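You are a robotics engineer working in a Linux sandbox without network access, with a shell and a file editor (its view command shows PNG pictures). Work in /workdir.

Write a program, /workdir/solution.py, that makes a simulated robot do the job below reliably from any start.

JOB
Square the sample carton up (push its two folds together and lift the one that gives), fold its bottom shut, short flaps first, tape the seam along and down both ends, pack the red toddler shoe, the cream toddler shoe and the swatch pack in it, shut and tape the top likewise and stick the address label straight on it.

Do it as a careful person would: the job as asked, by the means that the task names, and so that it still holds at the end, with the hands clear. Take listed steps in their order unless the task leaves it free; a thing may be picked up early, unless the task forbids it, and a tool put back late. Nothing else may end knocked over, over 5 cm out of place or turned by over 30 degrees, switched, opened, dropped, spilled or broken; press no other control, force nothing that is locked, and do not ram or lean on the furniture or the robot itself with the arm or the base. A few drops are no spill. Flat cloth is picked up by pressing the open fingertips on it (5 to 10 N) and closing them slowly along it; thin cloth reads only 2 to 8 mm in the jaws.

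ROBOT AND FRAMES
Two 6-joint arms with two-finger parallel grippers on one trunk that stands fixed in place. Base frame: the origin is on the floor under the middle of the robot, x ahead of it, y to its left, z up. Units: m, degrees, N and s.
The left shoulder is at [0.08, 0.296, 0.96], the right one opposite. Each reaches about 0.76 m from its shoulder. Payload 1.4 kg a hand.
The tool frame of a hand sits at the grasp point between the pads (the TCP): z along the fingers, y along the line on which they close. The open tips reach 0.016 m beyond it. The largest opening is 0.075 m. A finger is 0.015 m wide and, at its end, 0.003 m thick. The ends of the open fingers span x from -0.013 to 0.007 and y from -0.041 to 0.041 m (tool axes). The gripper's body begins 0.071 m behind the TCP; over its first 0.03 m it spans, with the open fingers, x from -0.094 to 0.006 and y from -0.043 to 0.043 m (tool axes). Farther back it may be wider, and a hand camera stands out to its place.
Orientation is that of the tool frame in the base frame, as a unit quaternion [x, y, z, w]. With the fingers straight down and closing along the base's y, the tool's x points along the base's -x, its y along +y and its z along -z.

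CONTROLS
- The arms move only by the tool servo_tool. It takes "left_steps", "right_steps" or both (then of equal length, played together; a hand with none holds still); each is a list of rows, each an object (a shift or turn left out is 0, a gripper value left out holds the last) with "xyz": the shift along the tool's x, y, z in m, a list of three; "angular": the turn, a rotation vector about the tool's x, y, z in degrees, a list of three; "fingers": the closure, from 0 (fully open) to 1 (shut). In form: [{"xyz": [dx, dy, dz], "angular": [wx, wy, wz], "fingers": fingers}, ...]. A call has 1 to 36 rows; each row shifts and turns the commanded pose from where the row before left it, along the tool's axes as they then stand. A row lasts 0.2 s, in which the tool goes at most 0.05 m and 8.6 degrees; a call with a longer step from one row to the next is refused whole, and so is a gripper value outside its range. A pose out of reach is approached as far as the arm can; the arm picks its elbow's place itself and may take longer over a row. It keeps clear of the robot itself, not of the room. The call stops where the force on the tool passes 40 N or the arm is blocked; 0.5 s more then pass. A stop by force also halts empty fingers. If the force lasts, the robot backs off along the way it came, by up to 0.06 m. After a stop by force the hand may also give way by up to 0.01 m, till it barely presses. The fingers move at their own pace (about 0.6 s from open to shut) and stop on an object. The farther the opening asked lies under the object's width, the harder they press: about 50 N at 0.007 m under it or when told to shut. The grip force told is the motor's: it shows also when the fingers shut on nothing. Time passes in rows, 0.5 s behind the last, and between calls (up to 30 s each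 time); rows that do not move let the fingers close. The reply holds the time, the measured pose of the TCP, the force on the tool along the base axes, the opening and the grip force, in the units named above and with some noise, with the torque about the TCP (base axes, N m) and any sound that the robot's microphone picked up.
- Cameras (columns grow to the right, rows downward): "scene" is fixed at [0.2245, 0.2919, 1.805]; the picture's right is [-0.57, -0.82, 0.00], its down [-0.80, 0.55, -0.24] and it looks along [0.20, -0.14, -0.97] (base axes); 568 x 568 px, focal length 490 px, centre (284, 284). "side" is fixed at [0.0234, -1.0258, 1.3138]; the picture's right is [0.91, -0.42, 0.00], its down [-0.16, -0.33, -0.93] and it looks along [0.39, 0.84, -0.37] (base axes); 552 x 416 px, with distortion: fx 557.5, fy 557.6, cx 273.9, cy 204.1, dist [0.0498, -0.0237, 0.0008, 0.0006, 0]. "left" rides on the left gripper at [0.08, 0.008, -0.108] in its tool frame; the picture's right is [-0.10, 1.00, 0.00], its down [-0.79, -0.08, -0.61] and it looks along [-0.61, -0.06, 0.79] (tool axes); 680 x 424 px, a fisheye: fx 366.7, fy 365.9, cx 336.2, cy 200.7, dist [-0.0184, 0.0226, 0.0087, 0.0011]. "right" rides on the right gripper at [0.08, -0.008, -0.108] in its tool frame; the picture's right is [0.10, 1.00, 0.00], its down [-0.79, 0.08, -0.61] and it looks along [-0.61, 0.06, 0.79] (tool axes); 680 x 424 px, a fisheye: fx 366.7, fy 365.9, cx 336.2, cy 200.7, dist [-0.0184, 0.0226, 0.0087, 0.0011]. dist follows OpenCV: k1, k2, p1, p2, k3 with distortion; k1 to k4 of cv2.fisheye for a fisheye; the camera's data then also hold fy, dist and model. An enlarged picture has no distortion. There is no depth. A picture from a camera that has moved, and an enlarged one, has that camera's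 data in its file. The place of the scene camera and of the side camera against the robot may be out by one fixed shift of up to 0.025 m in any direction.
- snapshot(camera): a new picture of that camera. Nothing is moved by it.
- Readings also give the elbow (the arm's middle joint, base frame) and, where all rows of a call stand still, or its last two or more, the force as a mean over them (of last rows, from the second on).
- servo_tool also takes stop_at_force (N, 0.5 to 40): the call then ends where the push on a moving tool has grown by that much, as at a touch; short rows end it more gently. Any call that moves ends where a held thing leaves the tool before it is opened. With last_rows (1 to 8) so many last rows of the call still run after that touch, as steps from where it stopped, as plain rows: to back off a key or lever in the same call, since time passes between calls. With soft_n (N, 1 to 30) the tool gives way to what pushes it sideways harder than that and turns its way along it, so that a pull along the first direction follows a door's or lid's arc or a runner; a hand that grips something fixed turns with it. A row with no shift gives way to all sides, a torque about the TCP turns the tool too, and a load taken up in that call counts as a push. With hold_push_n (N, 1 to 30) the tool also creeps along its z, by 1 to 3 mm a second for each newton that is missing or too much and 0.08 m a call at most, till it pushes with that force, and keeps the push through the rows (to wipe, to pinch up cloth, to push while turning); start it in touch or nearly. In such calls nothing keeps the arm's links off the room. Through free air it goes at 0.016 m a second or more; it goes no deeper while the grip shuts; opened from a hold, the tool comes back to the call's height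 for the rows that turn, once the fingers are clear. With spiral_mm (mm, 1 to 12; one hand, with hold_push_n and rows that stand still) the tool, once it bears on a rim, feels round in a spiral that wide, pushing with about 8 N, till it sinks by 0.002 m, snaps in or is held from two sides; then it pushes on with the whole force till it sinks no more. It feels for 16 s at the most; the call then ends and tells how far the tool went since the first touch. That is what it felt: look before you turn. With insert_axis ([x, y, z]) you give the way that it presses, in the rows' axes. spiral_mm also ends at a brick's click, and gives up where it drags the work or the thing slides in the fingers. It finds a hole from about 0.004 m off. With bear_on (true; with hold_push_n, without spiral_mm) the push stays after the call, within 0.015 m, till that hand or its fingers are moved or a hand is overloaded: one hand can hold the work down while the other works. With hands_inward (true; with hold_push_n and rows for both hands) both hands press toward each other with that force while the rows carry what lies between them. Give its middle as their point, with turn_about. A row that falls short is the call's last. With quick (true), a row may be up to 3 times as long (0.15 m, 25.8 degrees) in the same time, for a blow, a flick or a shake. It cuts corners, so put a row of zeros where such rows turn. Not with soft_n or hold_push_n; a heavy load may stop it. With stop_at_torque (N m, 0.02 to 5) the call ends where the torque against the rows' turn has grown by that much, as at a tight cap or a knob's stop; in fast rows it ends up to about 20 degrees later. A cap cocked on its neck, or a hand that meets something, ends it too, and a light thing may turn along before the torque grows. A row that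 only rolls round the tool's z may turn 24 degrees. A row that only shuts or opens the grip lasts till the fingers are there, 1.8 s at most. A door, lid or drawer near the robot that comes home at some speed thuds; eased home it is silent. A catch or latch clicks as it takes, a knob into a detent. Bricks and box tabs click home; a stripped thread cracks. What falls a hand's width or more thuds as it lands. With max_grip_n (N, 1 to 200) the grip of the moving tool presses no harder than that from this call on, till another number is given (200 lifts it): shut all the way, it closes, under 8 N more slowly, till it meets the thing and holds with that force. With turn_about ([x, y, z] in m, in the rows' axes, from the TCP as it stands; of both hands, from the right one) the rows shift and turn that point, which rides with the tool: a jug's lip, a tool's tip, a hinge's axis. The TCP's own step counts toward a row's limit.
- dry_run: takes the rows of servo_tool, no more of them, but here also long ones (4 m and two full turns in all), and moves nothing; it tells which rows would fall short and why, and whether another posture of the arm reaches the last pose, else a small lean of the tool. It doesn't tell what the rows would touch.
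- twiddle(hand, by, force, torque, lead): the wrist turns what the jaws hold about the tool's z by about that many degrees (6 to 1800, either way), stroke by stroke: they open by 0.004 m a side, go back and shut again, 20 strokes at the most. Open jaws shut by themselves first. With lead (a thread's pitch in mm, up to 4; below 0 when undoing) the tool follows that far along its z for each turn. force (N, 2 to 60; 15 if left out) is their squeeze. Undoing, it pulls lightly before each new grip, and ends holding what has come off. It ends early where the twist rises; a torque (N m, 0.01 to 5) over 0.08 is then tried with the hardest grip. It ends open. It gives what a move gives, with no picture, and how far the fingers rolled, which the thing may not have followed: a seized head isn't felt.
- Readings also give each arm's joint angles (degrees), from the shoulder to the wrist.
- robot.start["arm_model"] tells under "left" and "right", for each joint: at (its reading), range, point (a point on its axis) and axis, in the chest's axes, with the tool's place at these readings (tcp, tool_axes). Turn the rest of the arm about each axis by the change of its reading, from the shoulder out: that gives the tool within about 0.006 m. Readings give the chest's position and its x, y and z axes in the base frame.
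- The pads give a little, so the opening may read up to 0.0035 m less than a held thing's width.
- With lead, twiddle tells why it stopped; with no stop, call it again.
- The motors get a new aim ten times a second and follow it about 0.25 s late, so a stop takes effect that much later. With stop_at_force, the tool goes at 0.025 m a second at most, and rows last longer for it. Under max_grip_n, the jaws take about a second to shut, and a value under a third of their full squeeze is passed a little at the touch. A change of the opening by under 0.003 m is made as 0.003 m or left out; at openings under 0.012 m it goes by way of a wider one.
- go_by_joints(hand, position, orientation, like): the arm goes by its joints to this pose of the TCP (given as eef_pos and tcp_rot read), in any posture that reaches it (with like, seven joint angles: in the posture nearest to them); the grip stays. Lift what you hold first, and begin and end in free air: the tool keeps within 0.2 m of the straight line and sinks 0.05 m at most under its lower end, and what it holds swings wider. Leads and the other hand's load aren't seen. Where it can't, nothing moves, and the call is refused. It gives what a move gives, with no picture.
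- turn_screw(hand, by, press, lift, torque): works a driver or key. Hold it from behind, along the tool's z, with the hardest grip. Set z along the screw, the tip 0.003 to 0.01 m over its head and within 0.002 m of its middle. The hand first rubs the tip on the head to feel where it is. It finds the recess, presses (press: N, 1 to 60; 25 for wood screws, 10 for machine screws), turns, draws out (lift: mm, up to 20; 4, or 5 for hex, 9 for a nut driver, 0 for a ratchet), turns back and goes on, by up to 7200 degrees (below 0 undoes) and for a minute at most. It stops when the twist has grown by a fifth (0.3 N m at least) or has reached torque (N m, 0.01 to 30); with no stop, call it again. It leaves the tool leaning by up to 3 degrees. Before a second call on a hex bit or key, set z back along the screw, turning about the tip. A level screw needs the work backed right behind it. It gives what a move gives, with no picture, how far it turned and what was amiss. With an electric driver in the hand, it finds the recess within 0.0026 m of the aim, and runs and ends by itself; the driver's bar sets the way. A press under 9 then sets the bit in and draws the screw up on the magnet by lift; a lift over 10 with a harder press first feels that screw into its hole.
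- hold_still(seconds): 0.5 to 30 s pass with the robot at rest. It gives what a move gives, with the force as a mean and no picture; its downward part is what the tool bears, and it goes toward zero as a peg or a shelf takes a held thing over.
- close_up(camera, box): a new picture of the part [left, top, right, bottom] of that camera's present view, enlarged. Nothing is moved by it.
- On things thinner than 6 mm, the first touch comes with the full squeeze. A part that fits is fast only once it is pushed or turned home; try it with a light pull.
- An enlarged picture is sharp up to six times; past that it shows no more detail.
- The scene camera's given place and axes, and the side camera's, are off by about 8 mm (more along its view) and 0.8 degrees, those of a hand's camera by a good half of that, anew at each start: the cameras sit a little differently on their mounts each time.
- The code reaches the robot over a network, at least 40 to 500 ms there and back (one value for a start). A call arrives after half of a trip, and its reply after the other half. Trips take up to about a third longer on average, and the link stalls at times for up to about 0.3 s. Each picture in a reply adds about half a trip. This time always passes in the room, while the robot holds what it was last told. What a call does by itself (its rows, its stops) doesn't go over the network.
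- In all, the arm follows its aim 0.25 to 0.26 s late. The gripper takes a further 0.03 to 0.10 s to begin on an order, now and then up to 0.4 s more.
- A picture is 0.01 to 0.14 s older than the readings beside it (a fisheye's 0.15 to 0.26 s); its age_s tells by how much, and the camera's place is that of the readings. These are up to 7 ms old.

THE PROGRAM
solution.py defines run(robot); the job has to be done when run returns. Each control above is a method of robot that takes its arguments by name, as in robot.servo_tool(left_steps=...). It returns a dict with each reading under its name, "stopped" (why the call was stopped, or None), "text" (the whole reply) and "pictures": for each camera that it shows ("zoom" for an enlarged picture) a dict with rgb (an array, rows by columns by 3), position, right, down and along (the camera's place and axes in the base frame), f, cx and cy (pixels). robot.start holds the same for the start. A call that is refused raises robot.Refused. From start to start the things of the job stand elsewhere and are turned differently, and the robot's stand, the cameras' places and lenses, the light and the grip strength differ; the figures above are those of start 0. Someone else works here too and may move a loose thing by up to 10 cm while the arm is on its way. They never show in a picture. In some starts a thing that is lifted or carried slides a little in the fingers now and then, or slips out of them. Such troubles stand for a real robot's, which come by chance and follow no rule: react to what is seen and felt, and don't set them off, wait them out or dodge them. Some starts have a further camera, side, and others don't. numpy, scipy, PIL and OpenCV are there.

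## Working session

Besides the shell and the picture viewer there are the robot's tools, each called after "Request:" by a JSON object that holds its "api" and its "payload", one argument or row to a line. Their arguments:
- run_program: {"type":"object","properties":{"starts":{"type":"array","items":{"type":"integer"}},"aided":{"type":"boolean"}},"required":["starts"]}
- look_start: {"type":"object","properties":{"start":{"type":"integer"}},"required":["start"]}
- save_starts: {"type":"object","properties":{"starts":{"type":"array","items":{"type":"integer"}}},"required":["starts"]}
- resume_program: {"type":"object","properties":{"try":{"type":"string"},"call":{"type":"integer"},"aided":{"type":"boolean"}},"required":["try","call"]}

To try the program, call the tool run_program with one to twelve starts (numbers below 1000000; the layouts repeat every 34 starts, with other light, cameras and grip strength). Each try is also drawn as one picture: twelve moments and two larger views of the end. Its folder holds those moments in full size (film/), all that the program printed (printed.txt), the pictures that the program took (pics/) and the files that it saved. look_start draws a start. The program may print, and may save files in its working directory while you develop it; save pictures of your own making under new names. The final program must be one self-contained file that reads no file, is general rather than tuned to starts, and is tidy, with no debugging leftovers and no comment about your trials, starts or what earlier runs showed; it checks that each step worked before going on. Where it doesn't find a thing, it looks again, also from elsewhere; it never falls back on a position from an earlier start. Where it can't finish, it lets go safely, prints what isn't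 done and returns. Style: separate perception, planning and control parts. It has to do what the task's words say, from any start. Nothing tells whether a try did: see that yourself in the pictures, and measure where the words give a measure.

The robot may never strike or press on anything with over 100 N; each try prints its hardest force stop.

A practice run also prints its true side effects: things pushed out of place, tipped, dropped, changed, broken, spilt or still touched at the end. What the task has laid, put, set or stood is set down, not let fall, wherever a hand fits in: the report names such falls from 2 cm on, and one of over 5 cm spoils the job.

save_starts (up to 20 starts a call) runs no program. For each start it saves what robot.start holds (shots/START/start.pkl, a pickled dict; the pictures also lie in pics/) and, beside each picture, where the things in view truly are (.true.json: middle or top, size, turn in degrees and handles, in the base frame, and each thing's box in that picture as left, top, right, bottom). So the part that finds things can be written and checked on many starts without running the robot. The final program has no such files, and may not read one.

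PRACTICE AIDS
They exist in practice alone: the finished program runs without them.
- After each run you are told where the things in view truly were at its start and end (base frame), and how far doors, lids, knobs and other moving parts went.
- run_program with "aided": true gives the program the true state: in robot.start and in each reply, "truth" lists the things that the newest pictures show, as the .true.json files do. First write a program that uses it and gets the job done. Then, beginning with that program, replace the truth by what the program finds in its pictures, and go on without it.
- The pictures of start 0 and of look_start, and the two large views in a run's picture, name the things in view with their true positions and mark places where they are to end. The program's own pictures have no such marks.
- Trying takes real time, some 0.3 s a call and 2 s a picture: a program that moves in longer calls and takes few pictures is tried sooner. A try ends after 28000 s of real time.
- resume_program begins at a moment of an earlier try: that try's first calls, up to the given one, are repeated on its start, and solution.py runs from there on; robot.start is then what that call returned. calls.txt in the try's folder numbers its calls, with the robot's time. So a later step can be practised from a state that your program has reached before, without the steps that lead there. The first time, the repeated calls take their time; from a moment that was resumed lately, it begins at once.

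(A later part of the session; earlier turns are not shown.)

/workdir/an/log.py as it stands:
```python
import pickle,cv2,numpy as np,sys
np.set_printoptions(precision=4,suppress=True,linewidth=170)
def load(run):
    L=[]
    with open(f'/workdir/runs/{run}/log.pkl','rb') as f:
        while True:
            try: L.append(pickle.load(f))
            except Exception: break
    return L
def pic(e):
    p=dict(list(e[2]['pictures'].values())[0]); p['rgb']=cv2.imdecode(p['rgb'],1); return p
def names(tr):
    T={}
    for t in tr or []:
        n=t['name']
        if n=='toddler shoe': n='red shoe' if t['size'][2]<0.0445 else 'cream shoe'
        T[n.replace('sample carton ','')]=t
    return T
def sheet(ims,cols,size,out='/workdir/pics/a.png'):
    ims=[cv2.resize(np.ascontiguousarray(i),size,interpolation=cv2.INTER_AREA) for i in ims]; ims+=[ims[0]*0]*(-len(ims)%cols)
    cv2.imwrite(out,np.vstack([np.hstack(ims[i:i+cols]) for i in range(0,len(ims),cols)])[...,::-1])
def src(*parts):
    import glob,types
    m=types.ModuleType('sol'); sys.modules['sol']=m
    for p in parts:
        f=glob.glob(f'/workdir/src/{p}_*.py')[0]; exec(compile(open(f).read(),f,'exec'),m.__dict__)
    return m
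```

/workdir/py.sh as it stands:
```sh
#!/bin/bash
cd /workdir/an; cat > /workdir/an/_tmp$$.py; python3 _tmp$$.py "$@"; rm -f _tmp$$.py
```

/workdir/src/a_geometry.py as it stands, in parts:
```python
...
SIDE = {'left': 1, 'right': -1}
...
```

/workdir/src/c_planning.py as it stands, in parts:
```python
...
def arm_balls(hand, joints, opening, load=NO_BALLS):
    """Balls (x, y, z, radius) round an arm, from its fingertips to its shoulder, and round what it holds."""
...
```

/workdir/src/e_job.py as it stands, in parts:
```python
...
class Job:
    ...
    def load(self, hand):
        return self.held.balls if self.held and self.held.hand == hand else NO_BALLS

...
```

```bash
cd /workdir; ./py.sh <<'E'
from pl import *
import re,glob,os
for s,cs in ((76,(18,21,22)),(93,(84,88))):
    L=load(f'051_start{s}')
    for c in cs:
        e=L[c]; print(s,c,{k:len(v) for k,v in e[1].items()},round(e[2]['time']-[x for x in L[:c] if 'time' in x[2]][-1][2]['time'],1),[l[:250] for l in e[2]['text'].splitlines() if not re.match('left_|right_|chest|time',l)])
out={}
for run in ('051_start68','051_start71','051_start72','051_start73','051_start70'):
    for c,e in enumerate(load(run)):
        r=e[2]
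        if e[0]!='servo_tool': continue
        B=[arm_balls(h,np.delete(r[h+'_joint angles'],2),r[h+'_grip_width']) for h in SIDE]
        D=np.linalg.norm(B[0][:,None,:3]-B[1][None,:,:3],axis=-1)-B[0][:,None,3]-B[1][None,:,3]
        k=tuple(sorted('f' if i<10 else 'p' if i<16 else 'w' if i<18 else 'c' if i<20 else 'a' for i in np.unravel_index(D.argmin(),D.shape))); out[k]=min(out.get(k,1),round(float(D.min()),3))
print(out)
E
```

```text
76 18 {'left_steps': 12, 'right_steps': 12} 1.9 ['right hand out of reach, approached as far as the arm can: row 5 (row 5: the arm would meet the other arm; short by 0.003 m and 4.0 degrees)', "left joints allow a turn about the tool's z of: [100.0, -140.0]", "right joints allow a turn about the tool's z of: [160.0, 0.0]"]
76 21 {'left_steps': 14, 'right_steps': 14} 0.9 ['left hand out of reach, approached as far as the arm can: row 2 (row 2: the arm would meet the other arm; short by 0.004 m and 2.0 degrees)', "left joints allow a turn about the tool's z of: [90.0, 0.0]", "right joints allow a turn about the tool's z of: [150.0, 0.0]"]
76 22 {'left_steps': 34, 'right_steps': 34} 0.8 ['right hand out of reach, approached as far as the arm can: row 1 (row 1: the arm would meet the other arm; short by 0.033 m and 1.0 degrees)', "left joints allow a turn about the tool's z of: [90.0, -150.0]", "right joints allow a turn about the tool's z of: [150.0, 0.0]"]
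93 84 {'left_steps': 36} 9.9 ['left hand out of reach, approached as far as the arm can: row 34 (row 34: the arm would meet the other arm; short by 0.013 m and 2.0 degrees)', "left joints allow a turn about the tool's z of: [80.0, -140.0]"]
93 88 {'left_steps': 5, 'right_steps': 5} 1.6 ["left joints allow a turn about the tool's z of: [90.0, -140.0]", "right joints allow a turn about the tool's z of: [120.0, -130.0]"]
{('a', 'a'): 0.113, ('f', 'f'): 0.029, ('p', 'p'): 0.009, ('p', 'w'): 0.1, ('a', 'c'): 0.106, ('c', 'f'): 0.155, ('f', 'p'): 0.073, ('a', 'p'): 0.12, ('f', 'w'): 0.1, ('a', 'f'): 0.062, ('c', 'p'): 0.219, ('c', 'c'): 0.412, ('a', 'w'): 0.123}
```

```bash
cd /workdir && wc src/*.py && cat src/d_control.py
```

```text
   355   1744  13435 src/a_geometry.py
   475   2905  25816 src/b_perception.py
   707   5100  40857 src/c_planning.py
   178    984   9028 src/d_control.py
   540   2212  24121 src/e_job.py
  2255  12945 113257 total

# ======================================================================================================
# CONTROL
# ======================================================================================================

JOINT_FRICTION = np.array([0.33, 0.9, 0.85, 0.85, 0.8, 0.85])
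JOINT_STIFFNESS = np.radians([80, 80, 80, 10, 10, 10.0])
ROWS_PER_CALL, ROW_SHIFT, ROW_TURN = 36, 0.049, 8.5


class Blocked(Trouble):
    """A move ended before its last row."""


class Arms:
    """Drives the soft arms: each command leads its aim by what joint friction, pushes and loads take away."""

    def __init__(self, robot):
        self.robot = robot
        self.reading = robot.start
        self.heard = ''
        self.error = {hand: (np.zeros(6), ZERO) for hand in SIDE}
        self.command, self.doubt, self.sense, self.aim = {}, {}, {}, {}
        for hand in SIDE:
            self.aim[hand] = Aim(ZERO, EYE, self.opening(hand))
            self._restart(hand)

    def read_pose(self, hand):
        return np.array(self.reading[hand + '_eef_pos']), Rotation.from_quat(self.reading[hand + '_tcp_rot']).as_matrix()

    def pose(self, hand):
        """Pose of the tool, with the measured error of the readings taken out."""
        offsets, shift = self.error[hand]
        tcp, axes, _, _ = forward(hand, self.joints(hand) + offsets)
        return tcp + shift, axes

    def point(self, hand):
        """Where the aimed point of the tool has got to."""
        tcp, axes = self.pose(hand)
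        return tcp + axes @ self.aim[hand].at

    def lag(self, hand):
        return self.aim[hand].point - self.point(hand)

    def joints(self, hand):
        return np.delete(self.reading[hand + '_joint angles'], 2)

    def true_joints(self, hand):
        """The joint angles with which a flawless arm would have the tool's pose."""
        return inverse(hand, *self.pose(hand))[0]

    def correct(self, error):
        """Takes up each arm's measured joint offsets and shift."""
        self.error = error
        for hand in SIDE:
            tcp, axes = self.pose(hand)
            self.aim[hand] = Aim(tcp, axes, self.aim[hand].opening, at=ZERO)

    def opening(self, hand):
        return self.reading[hand + '_grip_width']

    def wait(self, seconds):
        self.reading = self.robot.hold_still(seconds=seconds)

    def grip(self, hand, opening, force=200):
        self.aim[hand] = replace(self.aim[hand], opening=opening)
        self.reading = self.robot.servo_tool(**{hand + '_steps': [{'fingers': 1 - opening / FULL_OPENING}]}, max_grip_n=force)

    def settle(self, *hands):
        """Takes out what free hands still lack of their aims."""
        for _ in range(2):
            late = [hand for hand in hands if np.linalg.norm(self.lag(hand)) > 0.0025]
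            for hand in late:
                self.doubt[hand] += 3
            if late:
                self.move({hand: [self.aim[hand]] for hand in late})

    def where(self, hand):
        """The aim at which the hand would rest where it is."""
        return replace(self.aim[hand], point=self.point(hand), axes=self.pose(hand)[1], push=ZERO)

    def work(self, paths, step=0.012, swing=5):
        """Moves hands that are in touch with something."""
        self.move(paths, step, swing, free=False)

    def move(self, paths, step=0.03, swing=7, free=True):
        """Takes the hands through their lists of aims in step with each other."""
        self.heard = ''
        for _ in range(4):
            paths = self._play(self._sample(paths, step, swing), free)
            if not paths:
                return
        raise Blocked('the fingers keep catching')

    def _play(self, fine, free):
        """Gives the aims that remain if the robot stops because open fingers have lost touch with the work."""
        leads = {hand: self._lead(hand, aims, free) for hand, aims in fine.items()}
        rows, indices = self._rows(fine, leads)
        text = ''
        for first in range(0, len(indices), ROWS_PER_CALL):
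            self.reading = self.robot.servo_tool(**{hand + '_steps': steps[first:first + ROWS_PER_CALL] for hand, steps in rows.items()})
            text += self.reading['text'] + '\n'
            reason = self.reading['stopped']
            if reason:
                for hand in SIDE:
                    self._restart(hand)
                lost = re.search(r'row (\d+) \((left|right) hand\): the held thing left', reason)
                if not lost or not fine.get(lost[2], [self.aim[lost[2]]])[-1].opening:
                    raise Blocked(reason)
                return {hand: aims[indices[first + int(lost[1]) - 1]:] for hand, aims in fine.items()}
        self.heard += ' '.join(line for line in text.splitlines() if 'heard' in line)
        short = [hand for hand in fine if f'{hand} hand out of reach' in text]
        for hand, (commands, expected, sense) in leads.items():
            joints = commands[-1]
            self.aim[hand], self.sense[hand] = fine[hand][-1], sense
            self.doubt[hand] += 9 if hand in short else 0.25
            if free:
                trust = self.doubt[hand] / (self.doubt[hand] + 1)
                self.doubt[hand] *= 1 - trust
                joints = joints + trust * np.clip(self.joints(hand) - expected, -2.5, 2.5)
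            self.command[hand] = forward(hand, joints)[:2]
        if any(np.linalg.norm(self.lag(hand)) > 0.022 for hand in short):
            for hand in short:
                self._restart(hand)
            raise Blocked('the aim is out of reach')
        return None

    def _restart(self, hand):
        """Takes up the place where the hand stands as its command."""
        self.command[hand], self.doubt[hand], self.sense[hand] = self.read_pose(hand), 9.0, np.zeros(6)
        self.aim[hand] = self.where(hand)

    def _sample(self, paths, step, swing):
        fine = {hand: [self.aim[hand]] for hand in paths}
        for index in range(max(len(path) for path in paths.values())):
            legs = {hand: (fine[hand][-1], path[min(index, len(path) - 1)]) for hand, path in paths.items()}
            count = max(max(np.linalg.norm(goal.tcp - start.tcp) / step, angle_between(start.axes, goal.axes) / swing,
                            np.linalg.norm(goal.push - start.push) / 4, abs(goal.weight - start.weight) / 0.5, 1)
                        for start, goal in legs.values())
            count = math.ceil(count - 1e-3)
            for hand, (start, goal) in legs.items():
                fine[hand] += [start.toward(goal, (row + 1) / count) for row in range(count)]
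        return fine

    def _lead(self, hand, aims, free):
        """Joint commands for the aims, where the joints should then end, and which way each last turned."""
        offsets, shift = self.error[hand]
        wanted = inverse(hand, np.array([aim.tcp - shift for aim in aims]), np.array([aim.axes for aim in aims]))[0] - offsets
        wanted = wanted.clip(JOINT_LOW + 1, JOINT_HIGH - 1)
        expected, sense, commands = self.joints(hand) if free else wanted[0], self.sense[hand], []
        for index, aim in enumerate(aims):
            change = wanted[max(index, 1)] - expected
            moving = np.abs(change) > (0.12 if free else 0.03)
            sense = np.where(moving, np.sign(change), sense)
            if index:
                expected = np.where(moving, wanted[index], expected)
            lift = UP * aim.weight
            wrench = np.r_[aim.push + lift, np.cross(aim.axes @ aim.at, aim.push) + np.cross(aim.axes @ aim.weight_at, lift)]
            give = jacobian(hand, wanted[index]).T @ wrench / JOINT_STIFFNESS if wrench.any() else 0
            commands.append(np.clip(expected + JOINT_FRICTION * sense + give, JOINT_LOW + 0.3, JOINT_HIGH - 0.3))
        return np.array(commands), expected, sense

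    def _rows(self, fine, leads):
        poses = {hand: list(zip(*forward(hand, lead[0])[:2])) for hand, lead in leads.items()}
        last = {hand: self.command[hand] for hand in fine}
        rows, indices = {hand: [] for hand in fine}, []
        for index in range(len(next(iter(fine.values())))):
            legs = {hand: (*last[hand], *poses[hand][index]) for hand in fine}
            count = math.ceil(max(max(np.linalg.norm(p1 - p0) / ROW_SHIFT, angle_between(r0, r1) / ROW_TURN, 1)
                                  for p0, r0, p1, r1 in legs.values()))
            indices += [index] * count
            for (hand, (p0, r0, p1, r1)), part in itertools.product(legs.items(), range(1, count + 1)):
                tcp, axes = p0 + (p1 - p0) * part / count, slerp(r0, r1, part / count)
                back = last[hand][1].T
                rows[hand].append({'xyz': (back @ (tcp - last[hand][0])).tolist(), 'angular': rotvec(back @ axes).tolist(),
                                   'fingers': float(np.clip(1 - fine[hand][index].opening / FULL_OPENING, 0, 1))})
                last[hand] = tcp, axes
        return {hand: steps + [{'xyz': [0, 0, 0]}] for hand, steps in rows.items()}, indices + indices[-1:]
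```

```bash
cd /workdir && cat src/e_job.py
```

```text
# ======================================================================================================
# JOB
# ======================================================================================================

FINDERS = {'gun': find_gun, 'label': find_label_on_feeder, 'red shoe': find_red_shoe, 'cream shoe': find_cream_shoe,
           'swatch pack': find_swatch}
SIGHTS = ((25, 30, 0), (0, 12, 0), (-5, 5, 45), (25, 10, 90), (5, 30, 90))
TRIES = 4


def retried(step):
    """A step that is begun anew after a mishap."""
    def tries(job, *arguments):
        for _ in range(TRIES - 1):
            try:
                return step(job, *arguments)
            except Trouble as trouble:
                print(f'Trying again: {trouble}.')
                job.let_go()
                if job.carton:
                    job.see_carton(job.carton, *job.hoped)
        return step(job, *arguments)

    return tries


@dataclass
class Held:
    """A thing in a hand, with the phases by which it was taken and balls round it."""
    name: str
    hand: str
    phases: dict
    balls: np.ndarray


class Job:
    def __init__(self, robot):
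        self.arms, self.eyes = Arms(robot), Eyes(robot)
        self.bench = Bench((0, 1), {})
        self.carton = self.station = self.held = None
        self.hoped = []
        self.leg_rips = 0

    def steps(self):
        return [('find the things', self.survey),
                ('square the carton up', self.square),
                ('stand it bottom up', self.stand_up),
                ('fold the short bottom flaps', partial(self.fold_short_flaps, 152)),
                ('fold the long bottom flaps', self.fold_long_flaps),
                ('tape the bottom', self.tape),
                ('lay the carton down', partial(self.tip, True)),
                ('stand it on its bottom', partial(self.tip, False)),
                ('pack the swatch pack', partial(self.pack, 'swatch pack', (0.081, 0))),
                ('turn the free end to the right', self.turn_round),
                ('pack the red shoe', partial(self.pack, 'red shoe', (0.041, 0.034))),
                ('pack the cream shoe', partial(self.pack, 'cream shoe', (0.041, -0.031))),
                ('fold the short top flaps', partial(self.fold_short_flaps, 110)),
                ('fold the long top flaps', self.fold_long_flaps),
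                ('tape the top', self.tape),
                ('stick the label on', self.label)]

    # --- Getting about ---

    def load(self, hand):
        return self.held.balls if self.held and self.held.hand == hand else NO_BALLS

    def balls(self, *hands):
        arms = self.arms
        return np.vstack([arm_balls(hand, arms.true_joints(hand), arms.opening(hand), self.load(hand)) for hand in hands or SIDE])

    def travel(self, goals):
        """Takes hands to their goals round all that stands in the way: together if they can, else one by one."""
        arms = self.arms
        carried = [self.held.name] if self.held and self.held.name != 'label' else []
        boxes = self.bench.boxes(*carried) + (self.carton.boxes() if self.carton else [UNSEEN_THINGS])

        def route(hand, other):
            goal = goals[hand]
            return find_route(hand, arms.true_joints(hand), inverse(hand, goal.tcp, goal.axes)[0].clip(JOINT_LOW, JOINT_HIGH),
                              max(goal.opening, arms.opening(hand)), self.load(hand), boxes, other)

        def swept(hand, way):
            return arm_balls(hand, way, FULL_OPENING, self.load(hand))

        def follow(ways):
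            every = 3 if max(np.abs(np.diff(way, axis=0)).max() for way in ways.values()) < 2.5 else 1
            arms.move({hand: [aim_of(hand, joints, goals[hand]) for joints in way[every:-1:every]] + [goals[hand]]
                       for hand, way in ways.items()}, step=0.025 if self.held else 0.04, swing=8)

        if len(goals) == 2:
            ways = {hand: route(hand, NO_BALLS)[0] for hand in goals}
            gaps = gap_between(*(swept(*item) for item in ways.items()))
            if gaps.min() > min(0.02, gaps[0] - 0.003, gaps[-1] - 0.003):
                return follow(ways)
        for hand in sorted(goals, key=lambda hand: -SIDE[hand] * (goals[hand].tcp - arms.pose(hand)[0])[1]):
            follow({hand: route(hand, self.balls(of_hand(hand, 'right', 'left')))[0]})

    def stand_aside(self, *hands, swing=55):
        self.travel({hand: aside(hand, swing) for hand in hands or SIDE})

    def come(self, paths):
        self.travel({hand: path[0] for hand, path in paths.items()})
        if any(path[1:] for path in paths.values()):
            self.arms.move({hand: path[1:] or path for hand, path in paths.items()}, step=0.018)
        self.arms.settle(*paths)

    def ready(self, plan):
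        """The stroke of a plan; the carton is first shifted if the arms have too little room for it where it stands."""
        stroke = plan(self.carton, self.bench)
        if not stroke.sound:
            better = best_place(plan, self.carton, self.bench)
            if better.strain < stroke.strain - 0.15:
                self.shift(better.place)
                stroke = plan(self.carton, self.bench)
        if stroke.strain > 2:
            raise Trouble('the arms have no room for it')
        return stroke

    def draw_back(self):
        """Both hands stop pushing and leave the work the way their fingers came."""
        def way_out(hand):
            aim = self.arms.where(hand)
            if not self.load(hand).size:
                aim = replace(aim, weight=0.0)
            if isinstance(self.carton, Carton) and self.carton.upper == OPEN and self.carton.hollow().distance(aim.tcp) < -0.015:
                return [aim, aim.shifted(UP * (self.carton.rim + FLAP + 0.05 - aim.tcp[2]))]
            clear = aim.shifted(UP * 0.035 - aim.axes[:, 2] * 0.03)
            return [aim, clear if inverse(hand, clear.tcp, clear.axes)[1] > 0 else aim]

        with suppress(Blocked):
            self.arms.work({hand: way_out(hand) for hand in SIDE})

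    def let_go(self):
        """Frees the hands after a mishap; what they still hold goes back to its place."""
        if self.held and not self.holds(self.held.name, self.held.hand):
            self.held = None
        self.draw_back()
        if self.held:
            self.put_back()
        self.stand_aside()

    # --- Looking ---

    def look(self, centre, radius):
        return self.eyes.zoom(centre, radius, self.balls())

    def hand_view(self, hand):
        return self.eyes.hand_view(hand, self.arms.pose(hand), self.arms.read_pose(hand))

    def see_carton(self, *states):
        """Finds the carton in one of these states, the first being the one expected."""
        self.carton = states[0]
        for swing, radius in ((None, 0.25), (45, 0.28), (85, 0.42)):
            if swing:
                self.stand_aside(swing=swing)
            found = find_carton(self.look(at_height(self.carton.centre, TABLE + 0.08), radius + 0.04 * isinstance(self.carton, FlatCarton)), *states)
            if found:
                self.carton, self.hoped = found, []
                return
        raise Trouble('the carton is not as it should be')

    def search(self, known):
        """Looks for a thing: where it was, then all over the table with the arms out of the way, then from the hands."""
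        if known:
            yield self.look(known.centre, 0.2)
        for swing in (95, 60):
            self.stand_aside(swing=swing)
            if known:
                yield self.look(known.centre, 0.25)
            yield from (self.look(np.array([0.48, y, TABLE]), 0.3) for y in (0.4, 0, -0.4))
        spots = [np.array([x, y, TABLE]) for y in (0.42, 0.17, -0.4) for x in (0.33, 0.46, 0.6)]
        for spot in [known.centre] + spots if known else spots:
            stroke = plan_peek(spot, self.bench, self.carton.boxes())
            if stroke.strain < 1:
                (hand,) = stroke.phases['come']
                self.come(stroke.phases['come'])
                yield self.eyes.from_above(self.hand_view(hand))

    def see_thing(self, name, looks=()):
        for look in itertools.chain(looks, self.search(self.bench.things.get(name))):
            found = FINDERS[name](look)
            if found:
                self.bench.things[name] = found
                return found
        raise Trouble(f'the {name} is nowhere to be seen')

    @retried
    def calibrate(self):
        arms, eyes = self.arms, self.eyes
        for swing in (70, 100):
            self.stand_aside(swing=swing)
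            flat = find_flat_carton(eyes.overview(self.balls())) or find_flat_carton(self.look(np.array([0.45, -0.1, TABLE]), 0.4))
            if flat:
                break
        else:
            raise Trouble('the carton is nowhere to be seen')
        hand_looks = {hand: [] for hand in SIDE}
        for angles in SIGHTS:
            self.come(plan_sight(flat, self.bench, *angles).phases['come'])
            for hand in SIDE:
                hand_looks[hand].append((eyes.as_read(hand), arms.joints(hand)))
        self.stand_aside(swing=95)
        scene_look = self.look(flat.centre, 0.29)
        still = find_carton(scene_look, flat)
        if not still or np.linalg.norm(still.centre - flat.centre) > 0.012:
            raise Trouble('the carton has moved')
        calibration = Calibration(still, scene_look, hand_looks)
        if calibration.solve() < 0.55:
            raise Trouble('the cameras disagree about the carton')
        arms.correct(calibration.arm_error)
        eyes.scene_error, eyes.mount_error = calibration.scene_error, calibration.mount_error
        self.carton = calibration.flat

    def survey(self):
        self.calibrate()
        self.bench.edge = find_table_edge(self.eyes.overview(self.balls()))
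        looks = [self.look(np.array([0.46, y, TABLE]), 0.28) for y in (0.32, -0.38)]
        for name in FINDERS:
            self.see_thing(name, looks)

    # --- Taking things ---

    def holds(self, name, hand):
        return abs(self.arms.opening(hand) - self.bench.things[name].GRIPPED) < 0.011

    def take(self, name, phases, balls):
        arms, (hand,) = self.arms, phases['grasp']
        self.come(phases['reach'])
        arms.move(phases['grasp'], step=0.01)
        if np.linalg.norm(arms.lag(hand)) > 0.014:
            raise Trouble(f'the fingers do not get round the {name}')
        arms.settle(hand)
        arms.grip(hand, 0, self.bench.things[name].SQUEEZE)
        arms.wait(0.5)
        if not self.holds(name, hand):
            arms.grip(hand, phases['grasp'][hand][-1].opening)
            raise Trouble(f'the fingers missed the {name}')
        self.held = Held(name, hand, phases, balls)
        arms.work(phases['lift'], 0.006 if name == 'label' else 0.012)
        if not self.holds(name, hand):
            raise Trouble(f'the {name} slipped out')

    def put_back(self):
        arms, hand = self.arms, self.held.hand
        reach, grasp, lift = (self.held.phases[name][hand][::-1] for name in ('reach', 'grasp', 'lift'))
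        self.come({hand: lift})
        arms.work({hand: [replace(grasp[0], opening=0)]}, 0.006)
        arms.grip(hand, grasp[0].opening)
        self.held = None
        arms.move({hand: grasp + reach}, step=0.02)

    # --- Moving the carton ---

    def handle(self, stroke):
        """Plays a stroke that needs no feeling, and looks at what came of it."""
        come, *work, go = stroke.phases.values()
        self.come(come)
        self.hoped = [stroke.result]
        for paths in work:
            self.arms.work(paths)
        self.arms.move(go, step=0.02)
        self.see_carton(stroke.result, self.carton)

    def drag(self, stroke):
        """Slides the flat carton; the hands lead by as much as its friction holds them back."""
        arms, lead = self.arms, {hand: ZERO for hand in SIDE}
        self.come(stroke.phases['come'])
        arms.work(stroke.phases['press'], 0.006)
        for aims in zip(*stroke.phases['pull'].values()):
            arms.work({hand: [aim.shifted(lead[hand])] for hand, aim in zip(SIDE, aims)})
            lead = {hand: at_height(lead[hand] + 0.7 * (aim.point - arms.point(hand)), 0).clip(-0.045, 0.045) for hand, aim in zip(SIDE, aims)}
        arms.work({hand: [arms.where(hand), arms.where(hand).shifted(UP * 0.08)] for hand in SIDE})
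        self.carton = stroke.result
        self.stand_aside()
        self.see_carton(self.carton)

    @retried
    def shift(self, goal):
        for _ in range(7):
            if abs(goal.heading - self.carton.heading) < 6 and np.linalg.norm((goal.centre - self.carton.centre)[:2]) < 0.014:
                self.carton = replace(self.carton, heading=wrap(self.carton.heading + 90, 180) - 90)
                return
            if isinstance(goal, FlatCarton):
                self.drag(plan_drag(self.carton, self.bench, goal))
            else:
                self.handle(plan_shift(self.carton, self.bench, goal))
        raise Trouble('the carton does not go where it is needed')

    def turn_round(self):
        self.shift(self.carton.moved(0, 0, 180))

    @retried
    def stand_up(self):
        arms = self.arms
        beside_gun = np.array([0.4, self.bench.things['gun'].centre[1] - 0.25, TABLE])
        self.station = plan_tape(Carton(beside_gun, -85, SHUT), self.bench, movable=True).place
        if isinstance(self.carton, FlatCarton) or self.carton.lying:
            self.square()
            stroke = plan_stand(self.carton, self.bench, self.station)
            phases, (hand,) = stroke.phases, stroke.phases['come']
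            self.come(phases['come'])
            self.hoped = [stroke.result, replace(self.carton, shear=-40)]
            arms.move(phases['grasp'], step=0.01)
            arms.settle(hand)
            arms.work(phases['hook'], 0.008)
            arms.grip(hand, 0, 25)
            arms.work(phases['swing'])
            arms.grip(hand, 0.03)
            arms.work(phases['set'], 0.006)
            arms.move(phases['go'], step=0.015)
            self.see_carton(*self.hoped, self.carton)
        if isinstance(self.carton, FlatCarton) or self.carton.lying:
            raise Trouble('the carton did not stand up')

    @retried
    def tip(self, lying):
        if self.carton.lying != lying:
            self.handle(self.ready(partial(plan_tip, goal=self.station)))
        if self.carton.lying != lying:
            raise Trouble('the carton did not turn over')

    # --- Folding ---

    @retried
    def square(self):
        arms = self.arms
        flat = isinstance(self.carton, FlatCarton)
        if not flat and abs(self.carton.shear) < 15:
            return
        stroke = self.ready(plan_square) if flat else plan_square(self.carton.flattened(), self.bench)
        phases, along = stroke.phases, self.carton.along
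        felt = {hand: ZERO for hand in SIDE}
        self.hoped = [stroke.result] + [replace(stroke.result, shear=shear) for shear in (-45, -65)]

        def work(paths, step=0.012):
            arms.work({hand: [aim.shifted(felt[hand]) for aim in path] for hand, path in paths.items()}, step)

        if flat:
            self.come(phases['come'])
            work(phases['touch'], 0.005)
            if any(arms.lag(hand)[2] < -0.015 for hand in SIDE):
                raise Trouble('a fingertip does not get down beside its fold')
            work(phases['close'], 0.005)
            felt = {hand: -along * (arms.lag(hand) @ along) - UP * arms.lag(hand)[2].clip(-0.005, 0.005) for hand in SIDE}
            if abs((felt['left'] - felt['right']) @ along) > 0.022:
                raise Trouble('the fingertips missed the folds')
            work(phases['lift'], 0.005)
            for left, right in zip(*phases['press'].values()):
                if (arms.lag('right') - arms.lag('left')) @ along > 0.04:
                    raise Trouble('the fingertips lost the folds')
                work({'left': [left], 'right': [right]})
                if arms.lag('right')[2] < 0.004:
                    break
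            work(phases['raise'])
            if np.linalg.norm(arms.lag('right') - arms.lag('left')) > 0.05:
                raise Trouble('the fold did not give')
            work(phases['open'])
            work(phases['regrip'])
        else:
            self.come({hand: [path[-1].shifted(UP * up) for up in (0.1, 0.003)] for hand, path in phases['regrip'].items()})
        for name in ('erect', 'bear', 'yield', 'overbend'):
            work(phases[name], 0.02 if name == 'yield' else 0.012)
        arms.wait(14)
        work(phases['ease'])
        arms.move(phases['go'])
        self.see_carton(*self.hoped, self.carton)
        if isinstance(self.carton, FlatCarton) or abs(self.carton.shear) > 15:
            raise Trouble('the carton is not square')

    def fold(self, stroke):
        """Folds flaps and keeps them down for a while, so that they spring back less."""
        arms = self.arms
        *work, (_, ease), (_, go) = stroke.phases.items()
        self.hoped = [stroke.result]
        for name, paths in work:
            (self.come if name.startswith('come') else arms.work)(paths)
            if any(arms.lag(hand) @ arms.aim[hand].push > 0.025 * np.linalg.norm(arms.aim[hand].push) for hand in SIDE):
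                raise Trouble('a flap does not go down')
        arms.wait(14)
        arms.work(ease)
        arms.move(go, step=0.02)
        self.see_carton(stroke.result)

    @retried
    def fold_short_flaps(self, bend):
        if self.carton.upper == self.carton.lower == OPEN:
            self.handle(plan_bend(self.carton, self.bench))
        self.fold(self.ready(partial(plan_short_flaps, bend=bend)))

    @retried
    def fold_long_flaps(self):
        """Where short flaps stay down by themselves, the simpler way is tried first."""
        short, near, _ = self.carton.upper
        if not near:
            stroke = self.ready(plan_long_flaps if short > 90 else plan_straddle)
            self.carton = replace(self.carton, upper=(min(short, 80), 0, 0))
            self.fold(stroke)

    # --- Taping ---

    def tape(self):
        """Two strips that overlap in the middle of the seam, each running down one end."""
        self.leg_rips = 0
        self.tape_left_half()
        self.turn_round()
        self.leg_rips = 0
        self.tape_left_half()

    @retried
    def tape_left_half(self):
        arms = self.arms
        self.stand_aside('left')
        self.see_thing('gun')
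        stroke = self.ready(plan_tape)
        hold, make_phases = stroke.result
        self.take('gun', stroke.phases, stroke.load)
        phases, across, astray = make_phases(self.carton, hold), self.carton.across, ZERO

        def roll(paths):
            """Moves the roller and steers it back onto the seam; tells whether tape was heard to unroll."""
            nonlocal astray
            arms.work({**paths, 'left': [aim.shifted(astray) for aim in paths['left']]}, 0.006, 3)
            astray = across * np.clip((astray + 0.6 * (self.carton.centre - arms.point('left'))) @ across, -0.012, 0.012)
            if np.linalg.norm(arms.lag('left')) > 0.035:
                raise Trouble('the roller has left the carton')
            return 'rip' in arms.heard

        self.come(phases['come'])
        arms.work(phases['hold'], 0.006)
        if arms.lag('right')[2] < -0.014:
            raise Trouble('the flaps do not shut')
        self.hoped, self.carton = [self.carton], replace(self.carton, upper=SHUT, shear=0.0)
        self.come(phases['over'])
        for name in ('press', 'seam', 'end', 'round'):
            roll(phases[name])
        self.leg_rips += roll(phases['lean']) + sum(roll({'left': [aim]}) for aim in phases['leg']['left'])
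        if self.leg_rips < 3:
            again = phases['leg']['left'][-2::-1] + phases['lean']['left'] + phases['leg']['left']
            self.leg_rips += sum(roll({'left': [replace(aim, push=aim.push * 1.3)]}) for aim in again)
        arms.work(phases['ease'])
        arms.work(phases['cut'], 0.015)
        arms.move(phases['go'], step=0.02)
        arms.work(phases['release'], 0.008)
        self.put_back()
        self.see_carton(self.carton, *self.hoped)
        if self.carton.upper != SHUT or not all(taped(self.look(self.carton.middle, 0.2), self.carton, self.carton.top)[:6]):
            raise Trouble('the tape does not cover the seam')
        if self.leg_rips < 2:
            raise Trouble('the tape does not run down the end')

    # --- Packing and labelling ---

    @retried
    def pack(self, name, spot):
        arms = self.arms
        self.stand_aside(swing=95)
        if self.carton.hollow().distance(self.see_thing(name).centre) < 0:
            del self.bench.things[name]
            return
        stroke = self.ready(partial(plan_pack, name=name, spot=spot))
        phases = stroke.phases
        self.stand_aside('right', swing=95)

        def near_end():
            (tcp, axes), hold = arms.pose('left'), stroke.result
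            length, _, height = self.bench.things[name].SIZE
            return self.hand_view('left'), tcp + axes @ (hold.middle + hold.axes @ (0.022 - length / 2, 0, -height / 2))

        self.take(name, phases, stroke.load)
        lifted = near_end()
        self.come(phases['over'])
        if is_background([lifted, near_end()]):
            raise Trouble(f'the {name} is held too near its end')
        for aim in phases['lower']['left']:
            arms.move({'left': [aim]}, step=0.012)
            if arms.lag('left')[2] < -0.015 and arms.point('left')[2] > TABLE + 0.065:
                raise Trouble(f'the {name} does not go in')
        arms.work(phases['set'], 0.004)
        if not self.holds(name, 'left'):
            raise Trouble(f'the {name} slipped out')
        arms.grip('left', phases['go']['left'][0].opening)
        self.held = None
        del self.bench.things[name]
        arms.work(phases['go'], 0.015)
        self.see_carton(self.carton)

    @retried
    def stick_label(self):
        arms = self.arms
        self.stand_aside(swing=95)
        self.see_thing('label')
        stroke = self.ready(plan_label)
        phases = stroke.phases
        self.stand_aside('left')
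        self.take('label', phases, np.array([[0, 0, 0.06, 0.05]]))
        self.come(phases['over'])
        hanging, laid = stroke.result
        seen = find_label_over_carton(self.look(hanging.centre, 0.17), hanging)
        if not seen and find_label_on_feeder(self.look(self.bench.things['label'].centre, 0.22)):
            self.held = None
            raise Trouble('the fingers missed the label')
        if seen:
            back = yaw(hanging.heading - seen.heading)
            for name in ('lay', 'touch', 'go'):
                phases[name] = {'right': [replace(aim, point=hanging.centre + back @ (aim.point - seen.centre), axes=back @ aim.axes)
                                          for aim in phases[name]['right']]}
        self.held.balls = NO_BALLS
        arms.move(phases['lay'], step=0.008)
        arms.settle('right')
        arms.work(phases['touch'])
        self.come(phases['near'])
        arms.work(phases['pin'], 0.006)
        arms.grip('right', 0.011)
        self.held = None
        arms.work(phases['go'], 0.006)
        arms.work(phases['dab'])
        self.stand_aside()
        return laid

    def label(self):
        laid = self.stick_label()
        self.see_carton(self.carton)
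        seen = find_label_over_carton(self.look(laid.centre, 0.17), laid)
        if not seen or abs(wrap(seen.heading - self.carton.heading, 180)) > 8:
            raise Trouble('the label does not sit straight on the carton')


def run(robot):
    job = Job(robot)
    steps = job.steps()
    for done, (_, step) in enumerate(steps):
        try:
            step()
        except (Trouble, robot.Refused) as trouble:
            with suppress(Trouble, robot.Refused):
                job.let_go()
            print(f'Stopped: {trouble}. Not done: {", ".join(name for name, _ in steps[done:])}.')
            return
    print('The carton is packed, taped and labelled.')
```

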